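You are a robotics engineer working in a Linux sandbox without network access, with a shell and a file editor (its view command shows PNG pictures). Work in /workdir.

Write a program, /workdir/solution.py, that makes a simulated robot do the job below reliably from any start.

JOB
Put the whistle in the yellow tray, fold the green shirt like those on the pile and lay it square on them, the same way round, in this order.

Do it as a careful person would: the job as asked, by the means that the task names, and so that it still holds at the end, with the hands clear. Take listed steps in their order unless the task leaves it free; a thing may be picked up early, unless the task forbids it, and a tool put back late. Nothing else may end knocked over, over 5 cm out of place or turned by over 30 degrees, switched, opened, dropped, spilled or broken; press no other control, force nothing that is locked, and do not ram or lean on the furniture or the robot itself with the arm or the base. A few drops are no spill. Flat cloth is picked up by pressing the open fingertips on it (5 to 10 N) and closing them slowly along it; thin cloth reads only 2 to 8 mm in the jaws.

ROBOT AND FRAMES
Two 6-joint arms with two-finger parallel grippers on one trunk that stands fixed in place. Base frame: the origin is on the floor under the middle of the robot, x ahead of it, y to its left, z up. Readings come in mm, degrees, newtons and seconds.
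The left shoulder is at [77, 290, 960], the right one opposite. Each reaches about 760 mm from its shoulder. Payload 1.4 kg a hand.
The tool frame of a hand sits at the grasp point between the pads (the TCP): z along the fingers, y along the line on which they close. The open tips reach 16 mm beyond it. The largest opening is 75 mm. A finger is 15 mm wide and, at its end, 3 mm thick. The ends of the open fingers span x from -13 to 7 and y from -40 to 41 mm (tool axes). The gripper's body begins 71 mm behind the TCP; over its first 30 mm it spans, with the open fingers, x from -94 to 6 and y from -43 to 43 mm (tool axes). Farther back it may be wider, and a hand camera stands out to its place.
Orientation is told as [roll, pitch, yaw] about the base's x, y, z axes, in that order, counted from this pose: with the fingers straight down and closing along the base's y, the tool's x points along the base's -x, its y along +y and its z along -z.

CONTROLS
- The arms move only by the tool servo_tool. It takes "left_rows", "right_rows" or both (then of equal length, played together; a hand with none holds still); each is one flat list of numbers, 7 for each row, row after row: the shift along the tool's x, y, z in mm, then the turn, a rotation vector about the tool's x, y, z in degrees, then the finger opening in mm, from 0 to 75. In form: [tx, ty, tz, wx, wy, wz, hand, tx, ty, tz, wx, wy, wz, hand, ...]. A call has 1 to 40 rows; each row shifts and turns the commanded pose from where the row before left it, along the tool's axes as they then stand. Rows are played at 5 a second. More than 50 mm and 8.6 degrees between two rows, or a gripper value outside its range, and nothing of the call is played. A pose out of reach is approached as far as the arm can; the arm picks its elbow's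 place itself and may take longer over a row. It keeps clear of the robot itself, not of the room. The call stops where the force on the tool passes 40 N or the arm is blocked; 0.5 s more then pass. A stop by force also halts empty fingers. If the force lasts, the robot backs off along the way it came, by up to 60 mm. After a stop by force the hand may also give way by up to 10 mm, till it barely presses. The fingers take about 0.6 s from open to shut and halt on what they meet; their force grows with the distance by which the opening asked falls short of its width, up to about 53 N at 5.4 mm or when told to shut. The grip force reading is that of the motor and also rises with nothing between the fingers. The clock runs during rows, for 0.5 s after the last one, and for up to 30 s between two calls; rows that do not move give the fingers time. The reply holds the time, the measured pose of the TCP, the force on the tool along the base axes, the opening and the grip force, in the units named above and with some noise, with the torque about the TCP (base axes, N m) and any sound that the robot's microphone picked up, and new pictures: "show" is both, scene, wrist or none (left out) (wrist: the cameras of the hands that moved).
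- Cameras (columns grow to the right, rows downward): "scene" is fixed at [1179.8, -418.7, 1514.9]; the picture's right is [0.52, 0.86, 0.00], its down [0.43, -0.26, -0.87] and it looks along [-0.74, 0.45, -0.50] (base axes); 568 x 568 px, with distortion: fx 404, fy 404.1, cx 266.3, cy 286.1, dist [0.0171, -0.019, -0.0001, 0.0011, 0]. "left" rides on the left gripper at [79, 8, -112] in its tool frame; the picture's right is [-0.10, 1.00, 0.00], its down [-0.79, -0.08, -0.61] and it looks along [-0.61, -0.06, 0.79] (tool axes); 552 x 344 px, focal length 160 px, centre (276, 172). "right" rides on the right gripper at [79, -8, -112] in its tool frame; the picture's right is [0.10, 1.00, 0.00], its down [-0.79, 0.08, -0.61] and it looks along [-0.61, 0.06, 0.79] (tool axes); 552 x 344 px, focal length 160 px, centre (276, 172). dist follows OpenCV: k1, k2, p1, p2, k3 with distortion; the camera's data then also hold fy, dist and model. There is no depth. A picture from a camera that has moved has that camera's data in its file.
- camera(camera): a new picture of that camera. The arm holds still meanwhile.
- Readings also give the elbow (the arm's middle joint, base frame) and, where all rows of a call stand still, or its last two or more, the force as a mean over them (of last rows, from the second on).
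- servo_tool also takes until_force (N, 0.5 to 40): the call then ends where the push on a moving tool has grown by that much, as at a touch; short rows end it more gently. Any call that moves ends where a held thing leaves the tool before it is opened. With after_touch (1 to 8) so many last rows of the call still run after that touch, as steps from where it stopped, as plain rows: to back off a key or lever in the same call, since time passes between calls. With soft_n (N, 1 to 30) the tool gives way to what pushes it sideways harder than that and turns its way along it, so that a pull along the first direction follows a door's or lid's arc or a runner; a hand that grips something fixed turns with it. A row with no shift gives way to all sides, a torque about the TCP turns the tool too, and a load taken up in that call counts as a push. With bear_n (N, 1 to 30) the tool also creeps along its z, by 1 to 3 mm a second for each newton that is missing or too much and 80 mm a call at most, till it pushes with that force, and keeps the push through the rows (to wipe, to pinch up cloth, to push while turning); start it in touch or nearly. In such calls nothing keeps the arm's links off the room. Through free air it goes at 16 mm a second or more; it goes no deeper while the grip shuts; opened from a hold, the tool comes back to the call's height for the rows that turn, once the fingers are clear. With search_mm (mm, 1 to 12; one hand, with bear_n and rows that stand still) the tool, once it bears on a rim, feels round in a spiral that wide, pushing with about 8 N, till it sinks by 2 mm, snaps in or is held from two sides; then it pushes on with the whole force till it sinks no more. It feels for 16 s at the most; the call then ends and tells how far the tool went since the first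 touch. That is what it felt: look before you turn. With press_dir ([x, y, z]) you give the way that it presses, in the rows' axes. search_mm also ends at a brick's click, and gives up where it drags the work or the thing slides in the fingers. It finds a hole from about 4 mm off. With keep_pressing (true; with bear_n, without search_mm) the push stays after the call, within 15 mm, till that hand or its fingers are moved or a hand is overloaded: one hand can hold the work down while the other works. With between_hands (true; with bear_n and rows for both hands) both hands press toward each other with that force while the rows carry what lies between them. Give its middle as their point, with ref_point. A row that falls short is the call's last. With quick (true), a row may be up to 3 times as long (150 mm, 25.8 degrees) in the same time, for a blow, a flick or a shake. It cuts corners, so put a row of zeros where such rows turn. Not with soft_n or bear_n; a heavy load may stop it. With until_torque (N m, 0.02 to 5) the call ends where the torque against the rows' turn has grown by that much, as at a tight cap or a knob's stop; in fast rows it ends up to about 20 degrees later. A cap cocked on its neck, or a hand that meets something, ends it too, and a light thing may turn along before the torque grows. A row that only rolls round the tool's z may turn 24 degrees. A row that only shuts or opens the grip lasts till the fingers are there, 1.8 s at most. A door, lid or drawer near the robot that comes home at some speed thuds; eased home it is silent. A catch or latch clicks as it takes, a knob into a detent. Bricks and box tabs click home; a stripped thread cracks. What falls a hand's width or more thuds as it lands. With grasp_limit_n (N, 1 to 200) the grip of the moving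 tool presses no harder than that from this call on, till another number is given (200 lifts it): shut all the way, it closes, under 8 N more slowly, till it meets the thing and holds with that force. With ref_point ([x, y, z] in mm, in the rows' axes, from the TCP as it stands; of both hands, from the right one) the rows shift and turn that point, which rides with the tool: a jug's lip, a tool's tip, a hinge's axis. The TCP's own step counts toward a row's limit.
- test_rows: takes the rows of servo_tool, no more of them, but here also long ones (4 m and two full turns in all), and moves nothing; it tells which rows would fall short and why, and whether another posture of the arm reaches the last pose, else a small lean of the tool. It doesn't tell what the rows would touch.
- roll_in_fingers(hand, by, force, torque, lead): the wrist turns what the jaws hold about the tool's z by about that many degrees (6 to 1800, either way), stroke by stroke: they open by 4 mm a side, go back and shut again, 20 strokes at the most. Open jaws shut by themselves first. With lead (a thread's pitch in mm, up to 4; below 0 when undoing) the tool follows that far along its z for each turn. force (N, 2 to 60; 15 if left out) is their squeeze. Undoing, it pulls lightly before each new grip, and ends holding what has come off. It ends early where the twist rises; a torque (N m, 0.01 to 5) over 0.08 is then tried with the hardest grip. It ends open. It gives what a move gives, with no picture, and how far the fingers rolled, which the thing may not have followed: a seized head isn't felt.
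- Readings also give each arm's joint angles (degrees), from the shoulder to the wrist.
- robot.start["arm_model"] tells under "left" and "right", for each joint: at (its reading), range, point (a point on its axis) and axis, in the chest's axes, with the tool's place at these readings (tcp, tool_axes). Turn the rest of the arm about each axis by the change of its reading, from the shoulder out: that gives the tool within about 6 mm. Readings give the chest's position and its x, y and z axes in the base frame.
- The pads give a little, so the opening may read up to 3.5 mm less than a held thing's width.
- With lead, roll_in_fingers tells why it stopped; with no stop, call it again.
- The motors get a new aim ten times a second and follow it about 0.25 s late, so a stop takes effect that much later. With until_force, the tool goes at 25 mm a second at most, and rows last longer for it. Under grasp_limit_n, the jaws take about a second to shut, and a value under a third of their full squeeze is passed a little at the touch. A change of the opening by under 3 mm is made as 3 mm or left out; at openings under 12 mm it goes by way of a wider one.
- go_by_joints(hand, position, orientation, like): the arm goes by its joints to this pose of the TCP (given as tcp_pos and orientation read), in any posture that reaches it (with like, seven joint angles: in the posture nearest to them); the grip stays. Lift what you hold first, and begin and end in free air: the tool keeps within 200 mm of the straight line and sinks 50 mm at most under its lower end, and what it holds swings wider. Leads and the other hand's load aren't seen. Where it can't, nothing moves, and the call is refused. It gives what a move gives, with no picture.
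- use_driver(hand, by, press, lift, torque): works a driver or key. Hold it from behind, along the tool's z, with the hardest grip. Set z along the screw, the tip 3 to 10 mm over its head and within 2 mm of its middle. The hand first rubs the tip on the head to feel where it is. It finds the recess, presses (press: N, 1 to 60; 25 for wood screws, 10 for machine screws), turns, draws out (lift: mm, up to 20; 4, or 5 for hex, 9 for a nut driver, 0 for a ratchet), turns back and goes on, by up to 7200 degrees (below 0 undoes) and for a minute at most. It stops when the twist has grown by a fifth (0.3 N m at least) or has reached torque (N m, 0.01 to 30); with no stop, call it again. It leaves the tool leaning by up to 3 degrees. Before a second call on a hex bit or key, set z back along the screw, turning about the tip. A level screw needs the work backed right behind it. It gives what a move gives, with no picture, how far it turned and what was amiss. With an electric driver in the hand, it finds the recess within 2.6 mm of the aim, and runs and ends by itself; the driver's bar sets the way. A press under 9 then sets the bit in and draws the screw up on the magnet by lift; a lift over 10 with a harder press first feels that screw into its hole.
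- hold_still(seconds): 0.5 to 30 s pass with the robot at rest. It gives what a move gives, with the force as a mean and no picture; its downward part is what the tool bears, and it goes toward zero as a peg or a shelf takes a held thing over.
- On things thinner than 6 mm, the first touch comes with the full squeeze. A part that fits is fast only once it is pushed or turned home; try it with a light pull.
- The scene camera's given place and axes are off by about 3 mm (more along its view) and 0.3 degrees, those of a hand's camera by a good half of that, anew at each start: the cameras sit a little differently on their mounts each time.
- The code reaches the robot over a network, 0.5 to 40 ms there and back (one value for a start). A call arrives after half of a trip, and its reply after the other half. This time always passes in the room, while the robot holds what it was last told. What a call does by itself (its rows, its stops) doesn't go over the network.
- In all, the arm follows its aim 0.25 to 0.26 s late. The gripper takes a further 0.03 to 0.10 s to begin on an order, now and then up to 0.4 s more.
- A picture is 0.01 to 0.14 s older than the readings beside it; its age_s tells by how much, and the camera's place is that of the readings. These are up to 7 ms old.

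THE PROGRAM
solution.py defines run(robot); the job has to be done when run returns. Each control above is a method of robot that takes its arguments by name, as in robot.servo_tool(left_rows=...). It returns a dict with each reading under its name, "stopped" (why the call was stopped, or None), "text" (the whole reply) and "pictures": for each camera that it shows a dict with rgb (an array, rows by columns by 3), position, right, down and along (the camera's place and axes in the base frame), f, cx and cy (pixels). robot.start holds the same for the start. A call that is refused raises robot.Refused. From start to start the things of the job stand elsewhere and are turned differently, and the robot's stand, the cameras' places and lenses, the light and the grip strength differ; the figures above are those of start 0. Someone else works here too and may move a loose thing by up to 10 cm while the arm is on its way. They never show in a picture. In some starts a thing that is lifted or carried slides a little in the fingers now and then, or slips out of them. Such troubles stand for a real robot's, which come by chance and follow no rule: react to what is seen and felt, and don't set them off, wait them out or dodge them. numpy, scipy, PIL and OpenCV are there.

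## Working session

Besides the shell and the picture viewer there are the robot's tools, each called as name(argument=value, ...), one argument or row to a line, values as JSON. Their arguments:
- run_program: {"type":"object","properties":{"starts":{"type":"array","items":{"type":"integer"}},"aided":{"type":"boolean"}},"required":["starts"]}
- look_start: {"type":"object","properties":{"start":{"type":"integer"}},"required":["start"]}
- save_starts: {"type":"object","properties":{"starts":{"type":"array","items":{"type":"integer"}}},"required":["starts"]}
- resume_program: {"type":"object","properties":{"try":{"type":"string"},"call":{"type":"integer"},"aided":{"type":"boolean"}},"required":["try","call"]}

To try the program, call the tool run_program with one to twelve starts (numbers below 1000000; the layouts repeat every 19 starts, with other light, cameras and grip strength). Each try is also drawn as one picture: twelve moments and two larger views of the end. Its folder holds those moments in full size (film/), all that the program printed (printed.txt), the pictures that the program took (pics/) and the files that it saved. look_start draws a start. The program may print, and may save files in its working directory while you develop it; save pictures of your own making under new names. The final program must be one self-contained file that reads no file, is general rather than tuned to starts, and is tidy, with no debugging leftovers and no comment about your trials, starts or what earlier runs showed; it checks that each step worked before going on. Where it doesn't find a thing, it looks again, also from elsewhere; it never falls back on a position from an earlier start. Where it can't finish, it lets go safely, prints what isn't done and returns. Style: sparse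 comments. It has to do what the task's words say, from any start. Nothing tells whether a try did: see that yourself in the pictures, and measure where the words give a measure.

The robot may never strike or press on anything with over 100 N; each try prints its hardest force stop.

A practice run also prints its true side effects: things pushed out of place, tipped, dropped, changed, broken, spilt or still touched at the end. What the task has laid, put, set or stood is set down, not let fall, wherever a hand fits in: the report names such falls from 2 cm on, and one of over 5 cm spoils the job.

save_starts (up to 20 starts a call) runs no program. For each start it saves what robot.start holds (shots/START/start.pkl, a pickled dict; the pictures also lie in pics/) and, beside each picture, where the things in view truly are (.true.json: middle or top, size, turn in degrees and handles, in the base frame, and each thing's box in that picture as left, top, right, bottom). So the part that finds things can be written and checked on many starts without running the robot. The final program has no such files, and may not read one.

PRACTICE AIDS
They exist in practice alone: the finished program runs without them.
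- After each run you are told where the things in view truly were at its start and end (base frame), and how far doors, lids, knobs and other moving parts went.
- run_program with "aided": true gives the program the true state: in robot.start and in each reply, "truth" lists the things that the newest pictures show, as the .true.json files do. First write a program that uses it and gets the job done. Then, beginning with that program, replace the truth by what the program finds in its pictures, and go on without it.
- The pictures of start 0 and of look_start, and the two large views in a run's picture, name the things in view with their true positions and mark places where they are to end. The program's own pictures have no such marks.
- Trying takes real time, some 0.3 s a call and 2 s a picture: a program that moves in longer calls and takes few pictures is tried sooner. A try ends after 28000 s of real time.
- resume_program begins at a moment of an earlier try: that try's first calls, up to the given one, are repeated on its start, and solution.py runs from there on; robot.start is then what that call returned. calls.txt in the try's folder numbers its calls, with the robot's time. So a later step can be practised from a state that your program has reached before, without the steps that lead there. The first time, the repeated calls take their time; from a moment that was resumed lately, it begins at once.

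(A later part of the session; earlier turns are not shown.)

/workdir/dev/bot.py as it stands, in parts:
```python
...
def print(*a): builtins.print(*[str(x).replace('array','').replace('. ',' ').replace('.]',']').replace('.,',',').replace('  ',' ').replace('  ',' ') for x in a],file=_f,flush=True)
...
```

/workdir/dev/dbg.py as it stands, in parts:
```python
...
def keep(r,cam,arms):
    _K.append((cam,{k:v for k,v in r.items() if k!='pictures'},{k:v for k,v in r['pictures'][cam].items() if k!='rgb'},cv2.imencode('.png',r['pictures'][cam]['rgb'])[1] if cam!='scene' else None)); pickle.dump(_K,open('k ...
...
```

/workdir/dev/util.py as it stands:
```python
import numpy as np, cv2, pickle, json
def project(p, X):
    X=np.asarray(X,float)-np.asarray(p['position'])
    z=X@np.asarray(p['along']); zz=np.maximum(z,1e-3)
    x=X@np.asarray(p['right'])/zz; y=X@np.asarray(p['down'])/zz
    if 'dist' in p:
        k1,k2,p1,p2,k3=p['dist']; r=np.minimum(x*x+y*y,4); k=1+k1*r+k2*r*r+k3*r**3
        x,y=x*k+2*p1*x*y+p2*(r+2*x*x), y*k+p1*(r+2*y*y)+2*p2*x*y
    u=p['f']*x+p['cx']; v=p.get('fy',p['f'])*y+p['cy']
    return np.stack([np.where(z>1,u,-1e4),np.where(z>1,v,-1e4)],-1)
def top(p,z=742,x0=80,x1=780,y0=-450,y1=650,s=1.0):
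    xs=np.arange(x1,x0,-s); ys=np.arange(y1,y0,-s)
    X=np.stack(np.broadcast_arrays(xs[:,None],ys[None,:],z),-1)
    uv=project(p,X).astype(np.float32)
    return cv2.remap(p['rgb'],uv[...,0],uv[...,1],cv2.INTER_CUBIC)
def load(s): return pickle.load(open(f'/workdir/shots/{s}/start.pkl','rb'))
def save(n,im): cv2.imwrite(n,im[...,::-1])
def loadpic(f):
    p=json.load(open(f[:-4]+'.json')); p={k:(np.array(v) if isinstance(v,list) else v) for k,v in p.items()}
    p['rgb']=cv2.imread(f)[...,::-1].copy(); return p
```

```bash
cd /workdir/dev; cat see.py
```

```text
# ---------------------------------------------------------------- seeing

CELL = 2.
GRID = np.dstack(np.meshgrid(np.arange(80, 780, CELL), np.arange(-500, 620, CELL), indexing='ij'))


def mirrored(half, shift=0):
    return np.array(half + [(u, -v) for u, v in half[::-1]]) + [0, shift]


def emblem(u=0, v=0):
    ball = 31 * heading(np.arange(0, 360, 20)).T
    return [p + [u, v] for p in (ball, mirrored([(6, 73), (20, 73)]), mirrored([(-20, 73), (-6, 73)]))]


class Model:
    """Coloured polygons with pale cut-outs, lying at height z."""

    def __init__(self, colour, z, solid, cut=()):
        self.colour, self.z, self.solid, self.cut = colour, z, solid, cut

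    def kernel(self, yaw):
        n = int(max(norm(p).max() for p in self.solid) / CELL) + 15
        mask = np.zeros((2 * n + 1, 2 * n + 1), np.uint8)
        for polygons, value in ((self.solid, 255), (self.cut, 0)):
            for p in polygons:
                cells = (p @ Pose((0, 0), yaw).axes / CELL + n)[:, ::-1]
                cv2.fillPoly(mask, [np.int32(cells * 16)], value, cv2.LINE_AA, 4)
        mask = np.float32(mask) / 255
        k = mask - cv2.GaussianBlur(mask, (0, 0), 5)
        return k / (k * (2 * mask - 1)).sum()

    def match(self, score, yaws, near=None):
        def best(yaw):
            fit = cv2.filter2D(score, -1, self.kernel(yaw), borderType=cv2.BORDER_CONSTANT)
            if near is not None:
                fit[norm(GRID - near) > 150] = -1
            i = np.unravel_index(fit.argmax(), fit.shape)
            return Pose(GRID[i], yaw, float(fit[i]))

        pose, step = max(map(best, yaws), key=lambda p: p.fit), yaws[1] - yaws[0]
        while step > 1:
            step /= 2
            pose = max(pose, best(pose.yaw - step), best(pose.yaw + step), key=lambda p: p.fit)
        return pose

    def outline(self, pose):
        corners = pose.at + self.solid[0] @ pose.axes
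        sense = np.sign(cv2.contourArea(np.float32(corners), True))
        points, normals = [], []
        for a, b in zip(corners, np.roll(corners, -1, 0)):
            d = unit(b - a)
            for t in np.arange(8, norm(b - a) - 4, 8):
                points.append(a + t * d)
                normals.append(sense * np.array([d[1], -d[0]]))
        return np.array(points), np.array(normals)


# The shirt's origin is the middle of its emblem, and u runs toward the collar.
SHIRT = Model('green', TABLE + 3, [mirrored([(-252, 150), (-20, 150), (-38, 186), (48, 234), (147, 50), (134, 20)])], emblem())
PILE = Model('red', PILE_TOP - 5, [mirrored([(-91, 70), (-80, 80), (70, 86), (100, 50), (90, 20)], -4)], emblem(-41, -4))
TRAY = Model('yellow', RIM - 4, [mirrored([(-55, 50), (-50, 55), (50, 55), (55, 50)])])
EMBLEM = Model('pale', None, emblem())


def blobs(mask):
    labels, _ = ndimage.label(mask)
    return [labels == i + 1 for i in np.argsort(-np.bincount(labels.ravel())[1:])[:8]]


class View:
    """A picture, laid out as maps of level planes. error: the camera's shift and turn."""

    def __init__(self, picture, error=np.zeros(6)):
        self.picture = picture
        self.correct(error)
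        rgb = self.plane(TABLE)[(abs(GRID - [440, 50]) < [240, 350]).all(-1)]
        grey = rgb[(rgb.min(1) > .72 * rgb.max(1)) & (rgb.max(1) > 90)]
        self.white = np.median(grey, 0) if len(grey) > 200 else np.full(3, 200, np.float32)

    def correct(self, error):
        p = self.picture
        self.error, self.eye = error, p['position'] + error[:3]
        self.axes = np.array([p['right'], p['down'], p['along']]) @ matrix(error[3:]).T

    def pixels(self, points):
        p = self.picture
        x, y, z = np.moveaxis((points - self.eye) @ self.axes.T, -1, 0)
        x, y = x / np.maximum(z, 1), y / np.maximum(z, 1)
        k1, k2, p1, p2, k3 = p.get('dist', np.zeros(5))
        r = np.minimum(x * x + y * y, 3)
        k = 1 + k1 * r + k2 * r ** 2 + k3 * r ** 3
        x, y = x * k + 2 * p1 * x * y + p2 * (r + 2 * x * x), y * k + p1 * (r + 2 * y * y) + 2 * p2 * x * y
        return np.float32(np.stack([p['f'] * x + p['cx'], p.get('fy', p['f']) * y + p['cy']], -1).clip(-99, 9999))

    def plane(self, z):
        pixels = self.pixels(np.dstack([GRID, np.full(GRID.shape[:2], z)]))
        return np.float32(cv2.remap(np.ascontiguousarray(self.picture['rgb']), pixels, None, cv2.INTER_CUBIC))

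    def colours(self, z):
        def over(a, b, half):
            return np.clip((a - b) / (a + b + .06) / half - .5, 0, 1)

        r, g, b = np.moveaxis(cv2.GaussianBlur(self.plane(z), (0, 0), .6) / self.white, -1, 0)
        maps = {'green': np.minimum(over(g, r, .15), over(g, b, .06)),
                'red': over(r, g, .18) * (r - g > 2 * (g - b)),
                'pink': over(r, g, .09) * (r - g > 2 * (g - b)),
                'yellow': over(g, b, .22) * (g - b > .9 * (r - g)) * (r > .95 * g),
                'blue': np.minimum(over(b, r, .15), over(b, g, .1))}
        maps['pale'] = (1 - np.max([m for k, m in maps.items() if k != 'pink'], 0)) * np.clip(g / .2 - 1.3, 0, 1)
        return {name: np.float32(m) for name, m in maps.items()}

    def moved_to(self, p, z, to):
        """Where a point seen at height z lies if it is truly at another height."""
        return p + (self.eye[:2] - p) * (to - z) / (self.eye[2] - z)

    def find(self, model, near=None):
        maps = self.colours(model.z)
        yaws = np.arange(0, 90, 15) if model is TRAY else np.arange(-56, 57, 7)
        return model.match(maps[model.colour] - maps['pale'] - maps['blue'], yaws, near)

    def emblem(self, z, guess):
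        maps = self.colours(z)
        inside = ndimage.binary_fill_holes(ndimage.binary_closing(maps['green'] > .5, iterations=6))
        return EMBLEM.match(maps['pale'] * inside - maps['green'], guess.yaw + np.arange(-40, 41, 8), guess.at)

    def whistle(self, pile, near=None):
        """The middle of its barrel, headed along the mouthpiece."""
        z, found = TABLE + 14, []
        maps = self.colours(z)
        for blob in blobs(ndimage.binary_closing(maps['pink'] > .5, iterations=2) & (GRID[..., 0] > 170)):
            cells = GRID[blob]
            middle, area = cells.mean(0), len(cells) * CELL ** 2
            on_pile = (abs(pile.local(self.moved_to(middle, z, PILE.z))) < [105, 95]).all()
            if on_pile or not 400 < area < 3500 or (near is not None and norm(middle - near) > 130):
                continue
            around = ndimage.binary_dilation(blob, iterations=7) & ~blob
            fit = maps['red'][blob].mean() * maps['pale'][around].mean() * np.exp(-np.log(area / 1100) ** 2 / 2)
            depth = ndimage.distance_transform_edt(blob)
            barrel = GRID[depth > depth.max() - .8].mean(0)
            axis = np.linalg.eigh(np.cov(cells.T))[1][:, 1]
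            axis = axis if axis @ (middle - barrel) > 0 else -axis
            found.append(Pose(barrel, bearing(axis), fit))
        return max((p for p in found if p.fit > .15), key=lambda p: p.fit, default=None)

    def calibrate(self, marks):
        """Moves the camera till the outlines of known things fall on their edges; gives how many points agree."""
        def misfit(error):
            self.correct(error)
            d = rays @ self.axes
            hit = self.eye + d * ((points[:, 2] - self.eye[2]) / d[:, 2])[:, None]
            return np.r_[dot((hit - points)[:, :2], normals) / 2, error / [12, 12, 6, 4, 4, 4]]

        for reach in (44, 24, 12, 6):
            t, found = np.arange(-reach - 6, reach + 7.), []
            for model, pose in marks:
                maps = self.colours(model.z)
                p, n = model.outline(pose)
                cells = np.moveaxis((p[:, None] + t[:, None] * n[:, None] - GRID[0, 0]) / CELL, -1, 0)
                inner, outer = (ndimage.uniform_filter1d(ndimage.map_coordinates(m, cells, order=1), 7)
                                for m in (maps[model.colour], maps['pale'] + maps['blue']))
                step, s = inner[:, :-6] * outer[:, 6:], t[3:-3]
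                z = np.full(len(p), model.z)
                edge = np.c_[p + s[(step * (1 - .3 * abs(s) / reach)).argmax(1), None] * n, z]
                found.append(np.c_[(edge - self.eye) @ self.axes.T, p, z, n][step.max(1) > .5])
            rays, points, normals = np.split(np.vstack(found), [3, 6], 1)
            result = least_squares(misfit, self.error, loss='cauchy', f_scale=reach / 6)
            self.correct(result.x)
        return int((abs(result.fun[:-6]) < 2).sum())

    def true_place(self, point):
        """Where a point that rides with this camera truly is, given its reading."""
        return self.eye + matrix(self.error[3:]) @ (point - self.picture['position'])
```

```bash
cd /workdir/dev; cat arms.py; cat res.py lib.py grid.py fake.py
```

```text
# ---------------------------------------------------------------- moving
# A hand's attitude is (tilt about x, tilt about y, yaw); its place is that of its fingertips.

BASE = {L: np.array([60, 300., 960]), R: np.array([60, -300., 960])}
RADII = np.array([45, 48, 50, 50, 42, 42, 42, 42, 42, 55, 46, 42, 34, 20, 20, 20, 20, 26, 10, 16, 17.])
PARKED = {L: np.array([300, 430., 930]), R: np.array([300, -440., 930])}
CAMERA = np.array([79, 0, -128.])
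TIP = 16


def tool_axes(attitude):
    flat = attitude.reshape(-1, 3)
    return (matrix(flat * [1, 1, 0]) @ matrix(flat * UP) @ DOWNWARD).reshape(*attitude.shape, 3)


def posture(hand, tip, axes, heaps=()):
    """Spheres that cover the arm, and by how much it exceeds its reach, ranges and clearances."""
    x, y, z = np.moveaxis(axes, -1, 0)
    tcp = tip - TIP * z
    wrist = tcp - 166.3 * z - 44 * x
    out = unit((wrist - BASE[hand]) * [1, 1, 0])
    side = np.cross(UP, out)
    link = unit(z - dot(z, side)[..., None] * side)
    normal = np.cross(link, side)
    knuckle, shoulder = wrist - 74 * link, BASE[hand] + 20 * out
    span, along = norm(knuckle - shoulder), unit(knuckle - shoulder)
    foot = (264 ** 2 + span ** 2 - 252.3 ** 2) / (2 * span)
    rise = np.sqrt(np.maximum(264 ** 2 - foot ** 2, 400))
    elbow = shoulder + foot[..., None] * along + rise[..., None] * np.cross(along, side)
    forearm = unit(knuckle - elbow)
    above = np.cross(forearm, side)
    pitch = np.degrees(np.arctan2(-dot(link, above), dot(link, forearm))) - 13.8
    swing = np.degrees(np.arcsin(dot(z, side).clip(-1, 1)))
    roll = np.degrees(np.arctan2(dot(y, normal), -dot(x, normal)))
    root, body = elbow + 42 * above, tcp - 88 * z - 44 * x
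    spheres = np.stack([shoulder + (elbow - shoulder) * t for t in (.1, .4, .7, 1)]
                       + [root + (knuckle - root) * t for t in (0, .2, .4, .6, .8)]
                       + [knuckle, wrist, wrist + 68 * normal, wrist + 45 * z]
                       + [body + s * y + t * x for s in (-21, 21) for t in (-32, 32)]
                       + [tcp - 50 * z - 10 * x, tcp, tcp + 79 * x - 112 * z, tcp + 25 * x - 112 * z], -2)
    end = spheres[..., 9:, :]
    crossbar = (np.hypot(np.maximum(end[..., 0] - 170, 0), np.maximum(end[..., 2] - 864, 0)) - RADII[9:]).min(-1)
    post = (norm(spheres[..., 3:, :2]) - RADII[3:]).min(-1)
    own = (norm(spheres[..., :4, None, :] - spheres[..., None, 13:, :]) - RADII[:4, None] - RADII[13:]).min((-1, -2))
    bulk = np.delete(end, [8, 9], -2)
    height = bulk[..., 2] - TABLE
    for middle, radius, top in heaps:
        height = np.minimum(height, np.maximum(bulk[..., 2] - top, norm(bulk[..., :2] - middle) - radius))
    floor = (height - np.delete(RADII[9:], [8, 9])).min(-1)
    excess = [span - 497, 165 - span, abs(pitch) - 80, abs(swing) - 72, abs(roll) - 108,
              14 - crossbar, 70 - post, 15 - own, 18 - floor]
    return spheres, np.maximum(np.stack(excess, -1), 0)


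def gaps(a, b):
    squares = dot(a, a)[..., :, None] + dot(b, b)[..., None, :] - 2 * a @ np.swapaxes(b, -1, -2)
    return np.sqrt(np.maximum(squares, 0)) - RADII[:, None] - RADII


class Arms:
    def __init__(self, robot):
        self.robot, self.reply = robot, robot.start
        self.grip = {h: min(75, self.width(h)) for h in HANDS}
        self.wish = {h: self.attitude(h) for h in HANDS}
        self.heaps, self.gap = [], 32

    def width(self, hand):
        return self.reply[hand + '_gripper_width']

    def axes(self, hand):
        return Rotation.from_euler('xyz', self.reply[hand + '_orientation'], degrees=True).as_matrix() @ DOWNWARD

    def tip(self, hand):
        return np.array(self.reply[hand + '_tcp_pos']) + TIP * self.axes(hand)[:, 2]

    def attitude(self, hand):
        axes = self.axes(hand)
        tilt = unit(np.cross(-UP, axes[:, 2])) * np.degrees(np.arccos(np.clip(-axes[2, 2], -1, 1)))
        return tilt + UP * bearing(-(matrix(-tilt) @ axes)[:, 0])

    def servo(self, rows, **options):
        flat = {h + '_rows': np.ravel(r).astype(float).tolist() for h, r in rows.items()}
        self.reply = self.robot.servo_tool(**flat, **options)
        self.grip.update({h: r[-1][6] for h, r in rows.items()})
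        note(self.reply)  #DBG

    def optimise(self, paths, guess, wish, weight, level=(), smooth=False):
        """Attitudes along fingertip paths that keep the arms within their ranges and apart."""
        hands = list(paths)
        still = {h: posture(h, self.tip(h)[None, None], self.axes(h)[None, None])[0] for h in HANDS if h not in paths}
        start = {h: self.attitude(h) for h in hands}
        nudge = np.vstack([np.zeros(3), .01 * np.eye(3)])[:, None]

        def cost(flat):
            attitudes, spheres, costs = dict(zip(hands, flat.reshape(len(hands), -1, 3))), dict(still), {}
            for h in hands:
                q = attitudes[h] + nudge
                axes = tool_axes(q)
                spheres[h], excess = posture(h, paths[h], axes, self.heaps)
                costs[h] = dot(excess, excess) + dot(weight[h], (q - wish[h]) ** 2)
                costs[h] += (h in level) * (128 * axes[..., 2, 1]) ** 2
            total, gradient = 0, []
            for h in hands:
                close = .5 * (np.maximum(self.gap - gaps(spheres[h], spheres[OTHER[h]][0]), 0) ** 2).sum((-1, -2))
                total += costs[h][0].sum() + close[0].sum() / len(hands)
                slope = ((costs[h] + close)[1:] - (costs[h] + close)[0]).T / .01
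                if smooth:
                    d = np.diff(np.vstack([start[h], attitudes[h]]), axis=0)
                    total += .1 * (d * d).sum()
                    slope += .2 * d
                    slope[:-1] -= .2 * d[1:]
                gradient.append(slope)
            return total, np.ravel(gradient)

        result = minimize(cost, np.ravel([guess[h] for h in hands]), jac=True, method='L-BFGS-B',
                          options={'maxiter': 80, 'ftol': 1e-4})
        return dict(zip(hands, result.x.reshape(len(hands), -1, 3))), result.fun

    def settle(self, places, wish, level=(), firm=.02, seeds=6):
        """The cost and attitudes nearest to the wished ones with which the hands can stand at these places."""
        random, found = np.random.default_rng(0), []
        paths = {h: np.array([p]) for h, p in places.items()}
        weight = {h: np.array([.01, .01, firm if h in level else .02]) for h in places}
        for i in range(seeds):
            guess = {h: wish[h] + (random.normal(0, [25, 25, 12]) if i else (self.attitude(h) - wish[h]) * [1, 1, 0])
                     for h in places}
            q, cost = self.optimise(paths, guess, wish, weight, level)
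            cost += .001 * sum(norm(q[h][0] - self.attitude(h)) ** 2 for h in places)
            found.append((cost, {h: q[h][0] for h in places}))
        return min(found, key=lambda f: f[0])

    def plan(self, ways, wish, end, step):
        corners = {h: np.vstack([self.tip(h), *way]) for h, way in ways.items()}
        lengths = np.max([norm(np.diff(c, axis=0)) for c in corners.values()], 0)
        counts = np.maximum(1, np.ceil(lengths / step)).astype(int)
        last = end
        if len(end) < len(ways):
            last = {**self.settle({h: c[-1] for h, c in corners.items()}, wish, seeds=1)[1], **end}
        turning = slice(max(1, len(counts) - bool(end)))
        counts[0] += max(0, int(max(norm(last[h] - self.attitude(h)) for h in ways) / 8) - counts[turning].sum())
        t = np.concatenate([i + np.arange(1, n + 1) / n for i, n in enumerate(counts)])
        ramp = np.minimum(1, np.arange(1, len(t) + 1) / counts[turning].sum())[:, None]
        paths = {h: np.stack([np.interp(t, np.arange(len(c)), k) for k in c.T], 1) for h, c in corners.items()}
        guess = {h: self.attitude(h) + ramp * (last[h] - self.attitude(h)) for h in ways}
        wishes = {h: guess[h] if h in end else self.wish[h] + ramp * (wish[h] - self.wish[h]) for h in ways}
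        weight = {h: np.tile([.01, .01, .02], (len(t), 1)) for h in ways}
        for h in end:
            weight[h][-1] = 10
        return t, paths, self.optimise(paths, guess, wishes, weight, smooth=True)[0]

    def rows(self, paths, attitudes, grip):
        poses = {h: [(self.tip(h), self.axes(h)), *zip(paths[h], tool_axes(attitudes[h]))] for h in paths}
        rows = {h: [] for h in paths}
        for i in range(min(map(len, paths.values()))):
            steps = {}
            for h in paths:
                (a, axes), (b, to) = poses[h][i:i + 2]
                steps[h] = b - a - TIP * (to - axes)[:, 2], rotvec(axes.T @ to), axes
            n = 1 + int(max(max(norm(shift) / 48.5, norm(turn) / 8.3) for shift, turn, _ in steps.values()))
            for h, (shift, turn, axes) in steps.items():
                rows[h] += [[*shift @ axes @ matrix(turn * k / n) / n, *turn / n, grip.get(h, self.grip[h])]
                            for k in range(n)]
        return rows

    def play(self, rows, show=None):
        count = min(map(len, rows.values()))
        for i in range(0, count, 40):
            self.servo({h: r[i:i + 40] for h, r in rows.items()}, **({'show': show} if show and i + 40 >= count else {}))
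            if self.reply['stopped']:
                return False
        return True

    def move(self, ways, wish=None, end=None, grip=None, step=25, show=None):
        """Takes the fingertips through the points of ways, leaning the hands as little from wish as need be."""
        end = end or {}
        wish = {**self.wish, **end, **(wish or {})}
        for self.gap in (32, 45, 58):
            t, paths, attitudes = self.plan(ways, wish, end, step)
            check_plan(self, paths, attitudes)  #DBG
            if self.play(self.rows(paths, attitudes, grip or {}), show):
                self.wish, self.gap = wish, 32
                return
            done = min(int(t[sum(norm(paths[h] - self.tip(h)) for h in ways).argmin()]), int(t[-1]) - 1)
            ways = {h: way[done:] for h, way in ways.items()}
        self.gap = 32
        raise Trouble('a move was stopped: ' + self.reply['stopped'])

    def fingers(self, hands, openings, **options):
        self.servo({h: [[0, 0, 0, 0, 0, 0, w] for w in openings] for h in hands}, **options)

    def let_go(self, hands, opening, then):
        """Opens, draws the fingers back along themselves, and opens further on the way up."""
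        self.fingers(hands, [opening / 2, opening, opening])
        self.move({h: [self.tip(h) - 28 * self.axes(h)[:, 2] + 6 * UP] for h in hands}, step=15)
        self.move({h: [self.tip(h) - 15 * self.axes(h)[:, 2] + 60 * UP] for h in hands}, grip={h: then for h in hands})

    def rise(self, hand):
        return np.append(self.tip(hand)[:2], max(self.tip(hand)[2], 890))

    def park(self, hands=HANDS, **options):
        self.move({h: [self.rise(h), PARKED[h]] for h in hands}, end={h: np.zeros(3) for h in hands},
                  grip={h: 75 for h in hands}, step=48, **options)


import sys,glob,cv2,numpy as np
# res.py RUN name... : sheet of the pictures that the runs saved
runs=sorted(glob.glob(f'/workdir/runs/{int(sys.argv[1]):03d}_*'),key=lambda r:int(r.split('start')[-1])); cells=[]
for r in runs:
    ims=[]
    for n in sys.argv[2:]:
        im=cv2.imread(f'{r}/{n}.png'); ims.append(im if im is not None else np.zeros((300,520 if n.startswith('half') else 300,3),np.uint8))
    im=np.hstack(ims); cv2.putText(im,r.split('start')[-1],(4,20),0,.7,(255,0,255),2); cells.append(im)
C=max(1,1700//cells[0].shape[1])
while len(cells)%C: cells.append(cells[0]*0)
cv2.imwrite('/workdir/dev/t.png',np.vstack([np.hstack(cells[i:i+C]) for i in range(0,len(cells),C)]))
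import os
_d=os.getcwd(); os.makedirs('/tmp/fake',exist_ok=True); os.chdir('/tmp/fake')
exec(''.join(open('/workdir/dev/'+f+'.py').read() for f in ('geo','dbg','see','arms','job')))
os.chdir(_d)
from util import load,loadpic,save
import json,glob
def things(s): return {t['name']:t for t in json.load(open(f'/workdir/shots/{s%19}/pics/000_scene.true.json'))['things']}
def truths(s):
    T=things(s); c=np.array(T['green soccer shirt']['own_corners'])[:,:2]; a=bearing(c[0]-c[1])-90
    P=T['folded red soccer shirt']; Y=T.get('yellow tray') or T['tray']; W=T['whistle']
    return Pose((c[0]+c[1])/2+252*heading(a),a),Pose(P['centre'][:2],P['yaw']+90),Pose((Y.get('centre') or Y['top'])[:2],Y['yaw']),Pose(W['centre'][:2],W['yaw'])
def pics(run,s,cam): return sorted(glob.glob(f'/workdir/runs/{run:03d}_start{s}/pics/*_{cam}.png'))
import sys,glob,cv2,numpy as np
from util import *
# usage: grid.py run starts(comma) spec...   spec = <mode><k>: k-th picture of that camera (negative from the end); modes s scene, h scene (hang), p pile crop, t top, q pile top, l, r
W,H=400,300
rows=[]
for s in sys.argv[2].split(','):
    run=(glob.glob(f'/workdir/runs/{int(sys.argv[1]):03d}_start{s}')+glob.glob(f'/workdir/runs/{int(sys.argv[1]):03d}_*{s}*'))[0]; ims=[]
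    T=json.load(open(f'/workdir/shots/{int(s)%19}/pics/000_scene.true.json'))['things']; pc=[t for t in T if 'red soccer' in t['name']][0]['centre']
    for sp in sys.argv[3:]:
        m,k=sp[0],int(sp[1:]); cam={'l':'left','r':'right'}.get(m,'scene'); fs=sorted(glob.glob(run+f'/pics/*_{cam}.png'))
        o=np.zeros((H,W,3),np.uint8)
        if -len(fs)<=k<len(fs):
            p=loadpic(fs[k])
            if m=='t': im=top(p,742,130,670,pc[1]-130,pc[1]+590,720/W)
            elif m=='q': im=top(p,795,pc[0]-150,pc[0]+150,pc[1]-200,pc[1]+200,400/W)
            elif m in 'shp':
                box={'s':[(170,620),(pc[1]+60,pc[1]+520),(740,860)],'h':[(pc[0]-50,pc[0]+150),(pc[1]-130,pc[1]+130),(760,1150)],'p':[(pc[0]-120,pc[0]+120),(pc[1]-120,pc[1]+120),(750,830)]}[m]
                uv=project(p,[[x,y,z] for x in box[0] for y in box[1] for z in box[2]]); a=uv.min(0);b=uv.max(0);c=(a+b)/2;q=min(W/(b-a)[0],H/(b-a)[1])
                im=cv2.warpAffine(p['rgb'],np.array([[q,0,W/2-q*c[0]],[0,q,H/2-q*c[1]]]),(W,H),flags=cv2.INTER_CUBIC)
            else: im=cv2.resize(p['rgb'][:,46:505],(W,H),interpolation=cv2.INTER_AREA)
            o[:min(H,im.shape[0]),:min(W,im.shape[1])]=im[:H,:W]
            cv2.putText(o,f"{s}:{fs[k].split('/')[-1][:3]}{m}",(4,16),0,.5,(255,0,255),2)
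        ims.append(o)
    C=4 if len(ims)>5 else len(ims)
    while len(ims)%C: ims.append(ims[0]*0)
    rows+=[np.hstack(ims[i:i+C]) for i in range(0,len(ims),C)]
save('/workdir/dev/t.png',np.vstack(rows))
import sys,json,pickle,numpy as np,os,cv2
from scipy.spatial.transform import Rotation as Rot
os.makedirs('/tmp/fake',exist_ok=True); src=open('/workdir/solution.py').read(); os.chdir('/tmp/fake')
ns={}; exec(src,ns); R0=np.diag([-1.,1,-1])
ori=lambda *a:Rot.from_euler('xyz',a,degrees=True).as_matrix()@R0
eul=lambda M:Rot.from_matrix(M@R0).as_euler('xyz',degrees=True)
class Fake:
    class Refused(Exception): pass
    def __init__(s,n):
        s.start=pickle.load(open(f'/workdir/shots/{n}/start.pkl','rb')); s.start['truth']=json.load(open(f'/workdir/shots/{n}/pics/000_scene.true.json'))['things']; s.st=dict(s.start,text='',stopped=None)
        s.V=ns['View'](s.start['pictures']['scene'])
    def camera(s,camera):
        p=dict(s.start['pictures'][camera])
        if camera!='scene':
            g=1 if camera=='left' else -1; M=ori(*s.st[camera+'_orientation']); p['position']=s.st[camera+'_tcp_pos']+M@[79,8*g,-112]
            p['right'],p['down'],p['along']=[M@a for a in ([-.1*g,.995,0],[-.79,-.08*g,-.61],[-.61,-.06*g,.79])]
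            x,y=np.meshgrid((np.arange(552)-276)/160,(np.arange(344)-172)/160); d=x[...,None]*p['right']+y[...,None]*p['down']+p['along']
            hit=lambda z:cv2.remap(s.V.picture['rgb'],s.V.pixels(p['position']+d*((z-p['position'][2])/np.minimum(d[...,2:],-1e-3))),None,cv2.INTER_LINEAR)
            p['rgb']=hit(746)
        return dict(s.st,pictures={camera:p})
    def servo_tool(s,**k):
        s.st=dict(s.st); n=0
        for h in('left','right'):
            if h+'_rows' not in k: continue
            r=np.reshape(k[h+'_rows'],(-1,7)); n=len(r); assert n<=40
            p=np.array(s.st[h+'_tcp_pos']); M=ori(*s.st[h+'_orientation'])
            for x in r:
                assert np.linalg.norm(x[:3])<=50 and np.linalg.norm(x[3:6])<=8.6
                p=p+M@x[:3]; M=M@ns['matrix'](x[3:6])
            s.st[h+'_tcp_pos']=list(p); s.st[h+'_orientation']=list(eul(M)); s.st[h+'_gripper_width']=max(22 if k.get('grasp_limit_n',200)<100 or 20<s.st[h+'_gripper_width']<23 else 6,r[-1,6])
        s.st['time']+=.5+.2*n
        return s.st
for n in sys.argv[1:]:
    ns['log']('=== start',n); ns['run'](Fake(n))
```

```bash
cd /workdir/dev; python res.py 12 half end
```

```text
(no output)
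```

View /workdir/dev/t.png

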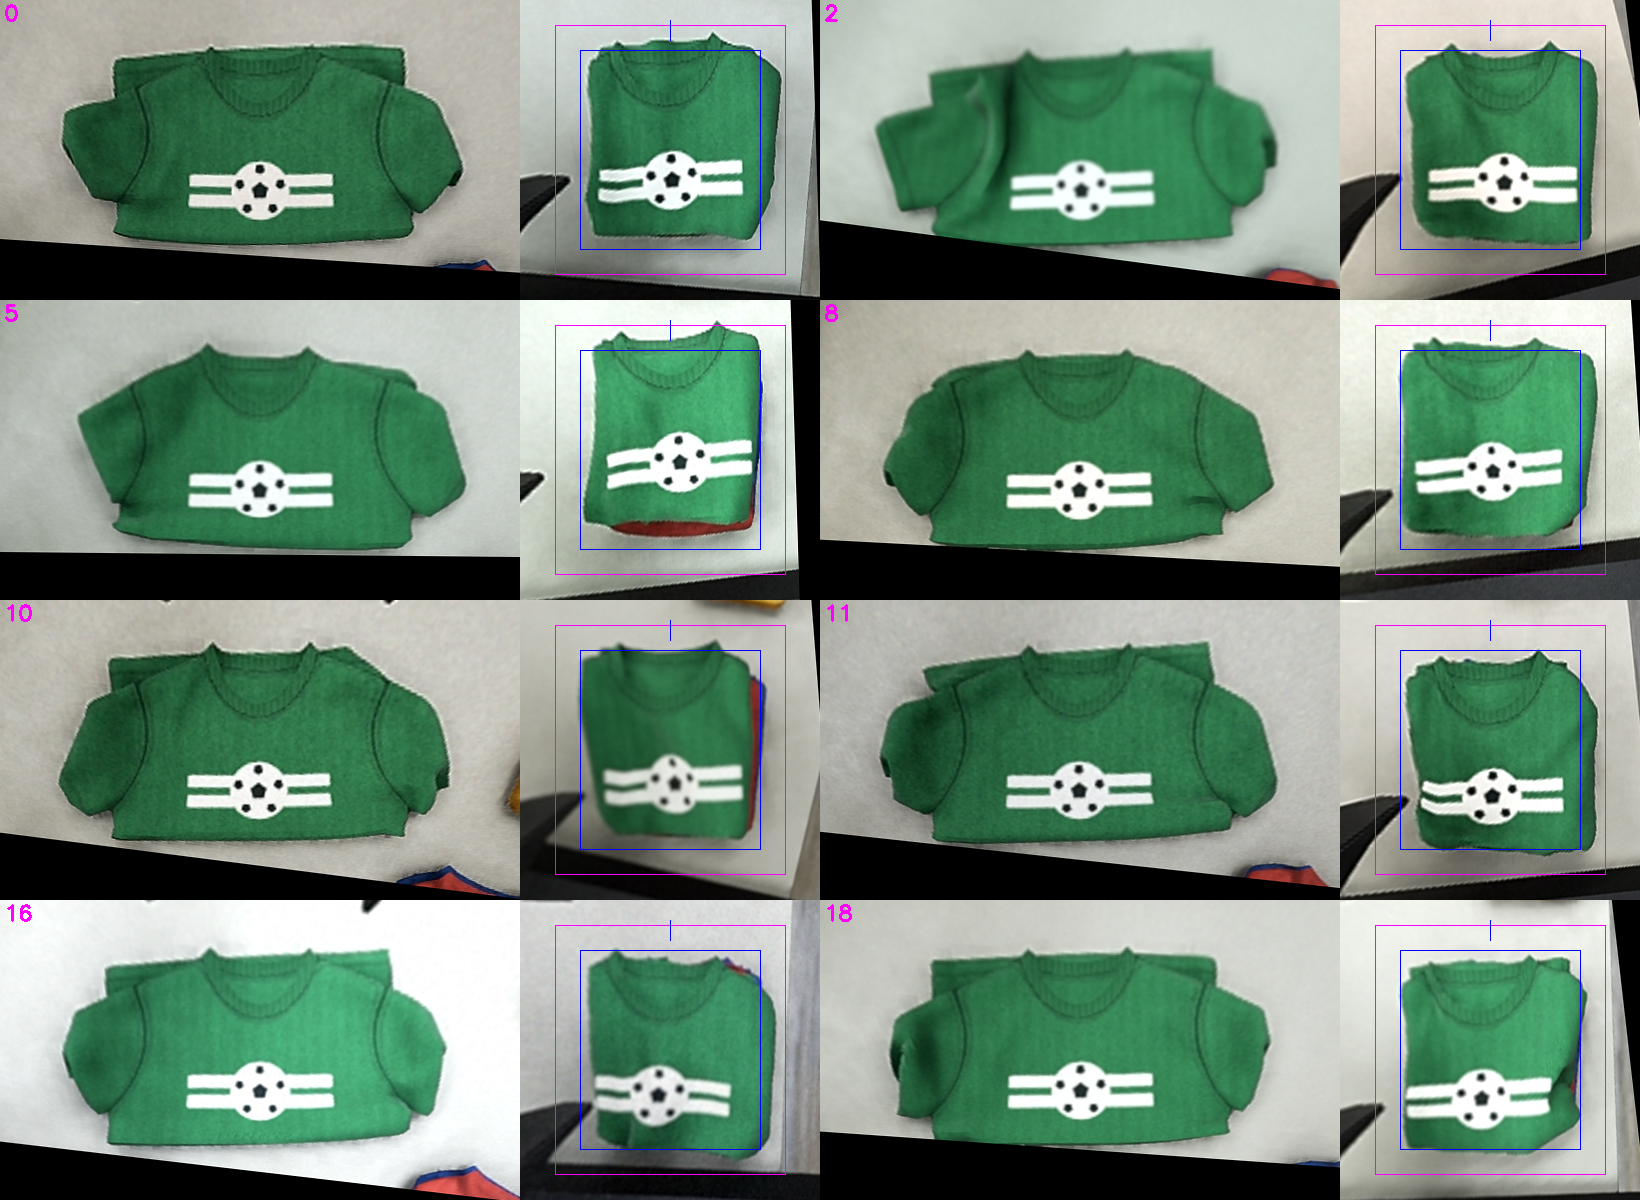

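```bash
cd /workdir/dev; python res.py 12 layA layB layC layD layF; python -c "
import cv2
im=cv2.imread('t.png'); cv2.imwrite('t.png',cv2.resize(im,None,fx=.72,fy=.72,interpolation=cv2.INTER_AREA))"
```

```text
(no output)
```

View /workdir/dev/t.png

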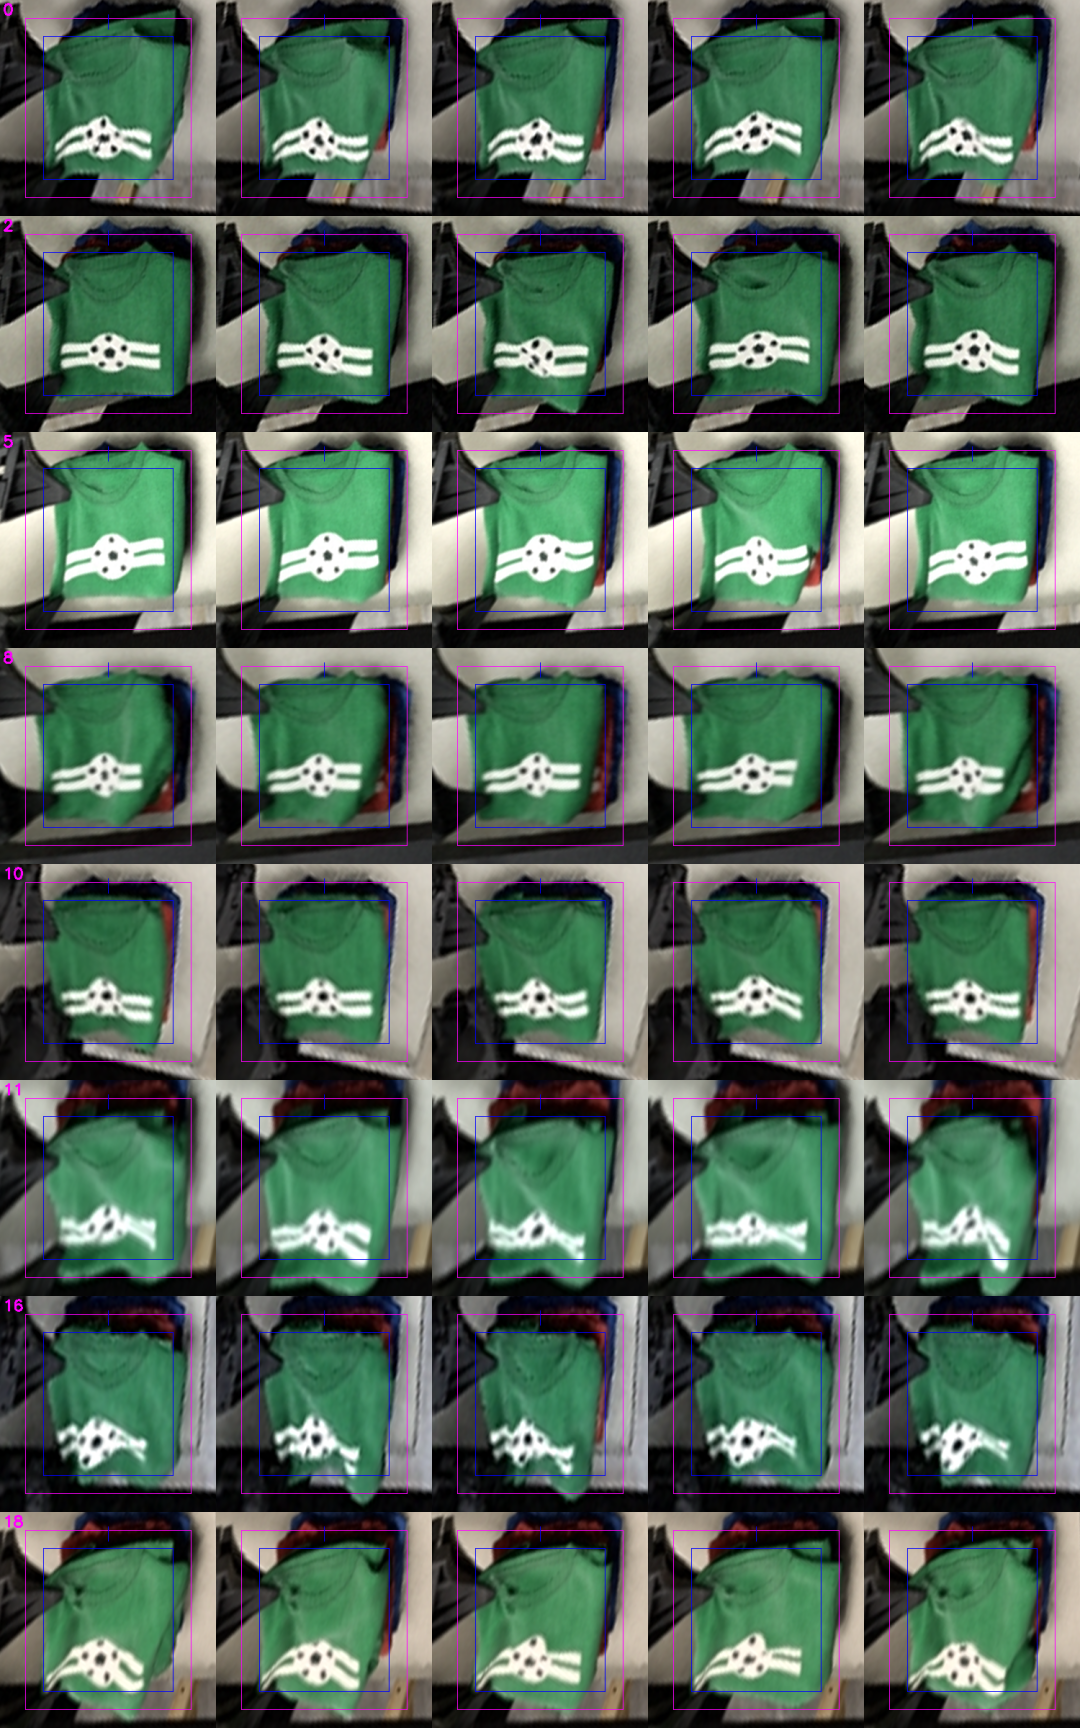

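```bash
cd /workdir; cat runs/012_start5/printed.txt | tail -20; ls runs/012_start5; python - <<'E'
import json
for t in json.load(open('/workdir/shots/5/pics/000_scene.true.json'))['things']: print(t)
E
```

```text
calls.txt
end.png
film
film.png
half.png
keep.pkl
layA.png
layB.png
layC.png
layD.png
layE.png
layF.png
log.txt
pics
printed.txt
solution.py
{'name': 'whistle', 'centre': [586.0, -102.0, 749.0], 'size': [55.0, 23.0, 18.0], 'yaw': -101.0, 'tilt': 0, 'foot_top_z': [740.0, 758.0], 'box': [373, 457, 395, 482]}
{'name': 'tray', 'top': [552.0, -244.0, 744.0], 'size': [104.0, 104.0], 'yaw': -86.0}
{'name': 'green soccer shirt', 'centre': [401.0, 193.0, 742.0], 'corners': [[506.0, 421.0, 743.0], [198.0, 347.0, 742.0], [193.0, 46.0, 742.0], [498.0, -39.0, 743.0]], 'top_z': 749.0, 'own_corners': [[198.0, 347.0, 742.0], [193.0, 46.0, 742.0], [498.0, -39.0, 743.0], [506.0, 421.0, 743.0]], 'lies_open': 1.0, 'neck': [581.0, 190.0, 742.0], 'box': [283, 294, 479, 425]}
{'name': 'folded red soccer shirt', 'centre': [299.0, -187.0, 770.0], 'size': [180.0, 199.0, 20.0], 'yaw': -96.0, 'tilt': 0, 'foot_top_z': [760.0, 781.0], 'box': [184, 363, 293, 446]}
{'name': 'folded blue soccer shirt', 'centre': [304.0, -194.0, 750.0], 'size': [180.0, 199.0, 20.0], 'yaw': -98.0, 'tilt': 0, 'foot_top_z': [737.0, 762.0], 'box': [185, 398, 293, 457]}
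{'name': 'yellow tray', 'centre': [552.0, -244.0, 753.0], 'size': [110.0, 110.0, 26.0], 'yaw': -86.0, 'tilt': 0, 'foot_top_z': [740.0, 766.0], 'box': [271, 462, 360, 548]}
```

```bash
cd /workdir/dev; python - <<'E'
import glob,cv2,json,numpy as np
from util import *
ims=[]
for s in (0,2,5,8,10,11,16,18):
    run=f'/workdir/runs/012_start{s}'
    T=json.load(open(f'/workdir/shots/{s}/pics/000_scene.true.json'))['things']; pc=[t for t in T if 'red soccer' in t['name']][0]['centre']
    p=loadpic(sorted(glob.glob(run+'/pics/*_scene.png'))[-1]); W,H=400,300
    uv=project(p,[[x,y,z] for x in (pc[0]-110,pc[0]+110) for y in (pc[1]-110,pc[1]+110) for z in (750,820)]); a=uv.min(0);b=uv.max(0);c=(a+b)/2;q=min(W/(b-a)[0],H/(b-a)[1])
    ims.append(cv2.warpAffine(p['rgb'],np.array([[q,0,W/2-q*c[0]],[0,q,H/2-q*c[1]]]),(W,H),flags=cv2.INTER_CUBIC))
    d=p['position']-pc; print(s,np.round(p['position']),'az %.0f el %.0f'%(np.degrees(np.arctan2(d[1],d[0])),np.degrees(np.arctan2(d[2],np.hypot(*d[:2])))))
save('t.png',np.vstack([np.hstack(ims[:4]),np.hstack(ims[4:])]))
import pickle
K=pickle.load(open('/workdir/runs/012_start5/keep.pkl','rb'))
for t in K[-1][1]['truth']: print(t)
E
```

```text
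0 [1180. -419. 1515.] az -17 el 39
2 [1059. -828. 1818.] az -44 el 44
5 [ 873. -667. 1494.] az -40 el 44
8 [  645. -1064.  2082.] az -68 el 53
10 [1179.  -42. 2067.] az 3 el 55
11 [1822. -719. 1799.] az -23 el 32
16 [1990. -418. 2131.] az -10 el 38
18 [1396. -706. 1579.] az -24 el 34
{'name': 'whistle', 'centre': [552.0, -246.0, 753.0], 'size': [55.0, 23.0, 18.0], 'yaw': -130.0, 'tilt': 0, 'foot_top_z': [744.0, 762.0]}
{'name': 'tray', 'top': [552.0, -244.0, 744.0], 'size': [104.0, 104.0], 'yaw': -86.0}
{'name': 'green soccer shirt', 'centre': [313.0, -190.0, 793.0], 'corners': [[238.0, -102.0, 813.0], [220.0, -255.0, 802.0], [403.0, -284.0, 789.0], [418.0, -127.0, 787.0]], 'top_z': 820.0, 'own_corners': [[409.0, -164.0, 780.0], [385.0, -193.0, 791.0], [365.0, -149.0, 782.0], [285.0, -226.0, 792.0]], 'lies_open': 0.27, 'neck': [410.0, -196.0, 787.0]}
{'name': 'folded red soccer shirt', 'centre': [300.0, -186.0, 770.0], 'size': [180.0, 199.0, 20.0], 'yaw': -95.0, 'tilt': 0, 'foot_top_z': [760.0, 781.0]}
{'name': 'folded blue soccer shirt', 'centre': [304.0, -193.0, 750.0], 'size': [180.0, 199.0, 20.0], 'yaw': -98.0, 'tilt': 0, 'foot_top_z': [737.0, 762.0]}
{'name': 'bar drawing', 'centre': [310.0, 730.0, 876.0], 'corners': [[403.0, 880.0, 876.0], [188.0, 857.0, 876.0], [217.0, 580.0, 877.0], [432.0, 603.0, 876.0]], 'top_z': 877.0, 'own_corners': [[188.0, 857.0, 876.0], [217.0, 580.0, 877.0], [432.0, 603.0, 876.0], [403.0, 880.0, 876.0]], 'lies_open': 1.0}
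{'name': 'bar unit top drawer', 'centre': [332.0, 730.0, 793.0], 'handles': [[104.0, 730.0, 825.0]], 'moves': 'slides', 'axis': [-1.0, 0.0, 0.0], 'now': 0.0, 'shut_open': [0.0, 420.0]}
{'name': 'yellow tray', 'centre': [552.0, -244.0, 753.0], 'size': [110.0, 110.0, 26.0], 'yaw': -86.0, 'tilt': 0, 'foot_top_z': [740.0, 766.0]}
{'name': 'work gloves', 'centre': [576.0, 728.0, 889.0], 'size': [270.0, 161.0, 26.0], 'yaw': -82.0, 'tilt': 0, 'foot_top_z': [876.0, 902.0]}
{'name': 'bar unit second drawer', 'centre': [329.0, 730.0, 653.0], 'handles': [[104.0, 730.0, 700.0]], 'moves': 'slides', 'axis': [-1.0, 0.0, 0.0], 'now': 0.0, 'shut_open': [0.0, 420.0]}
```

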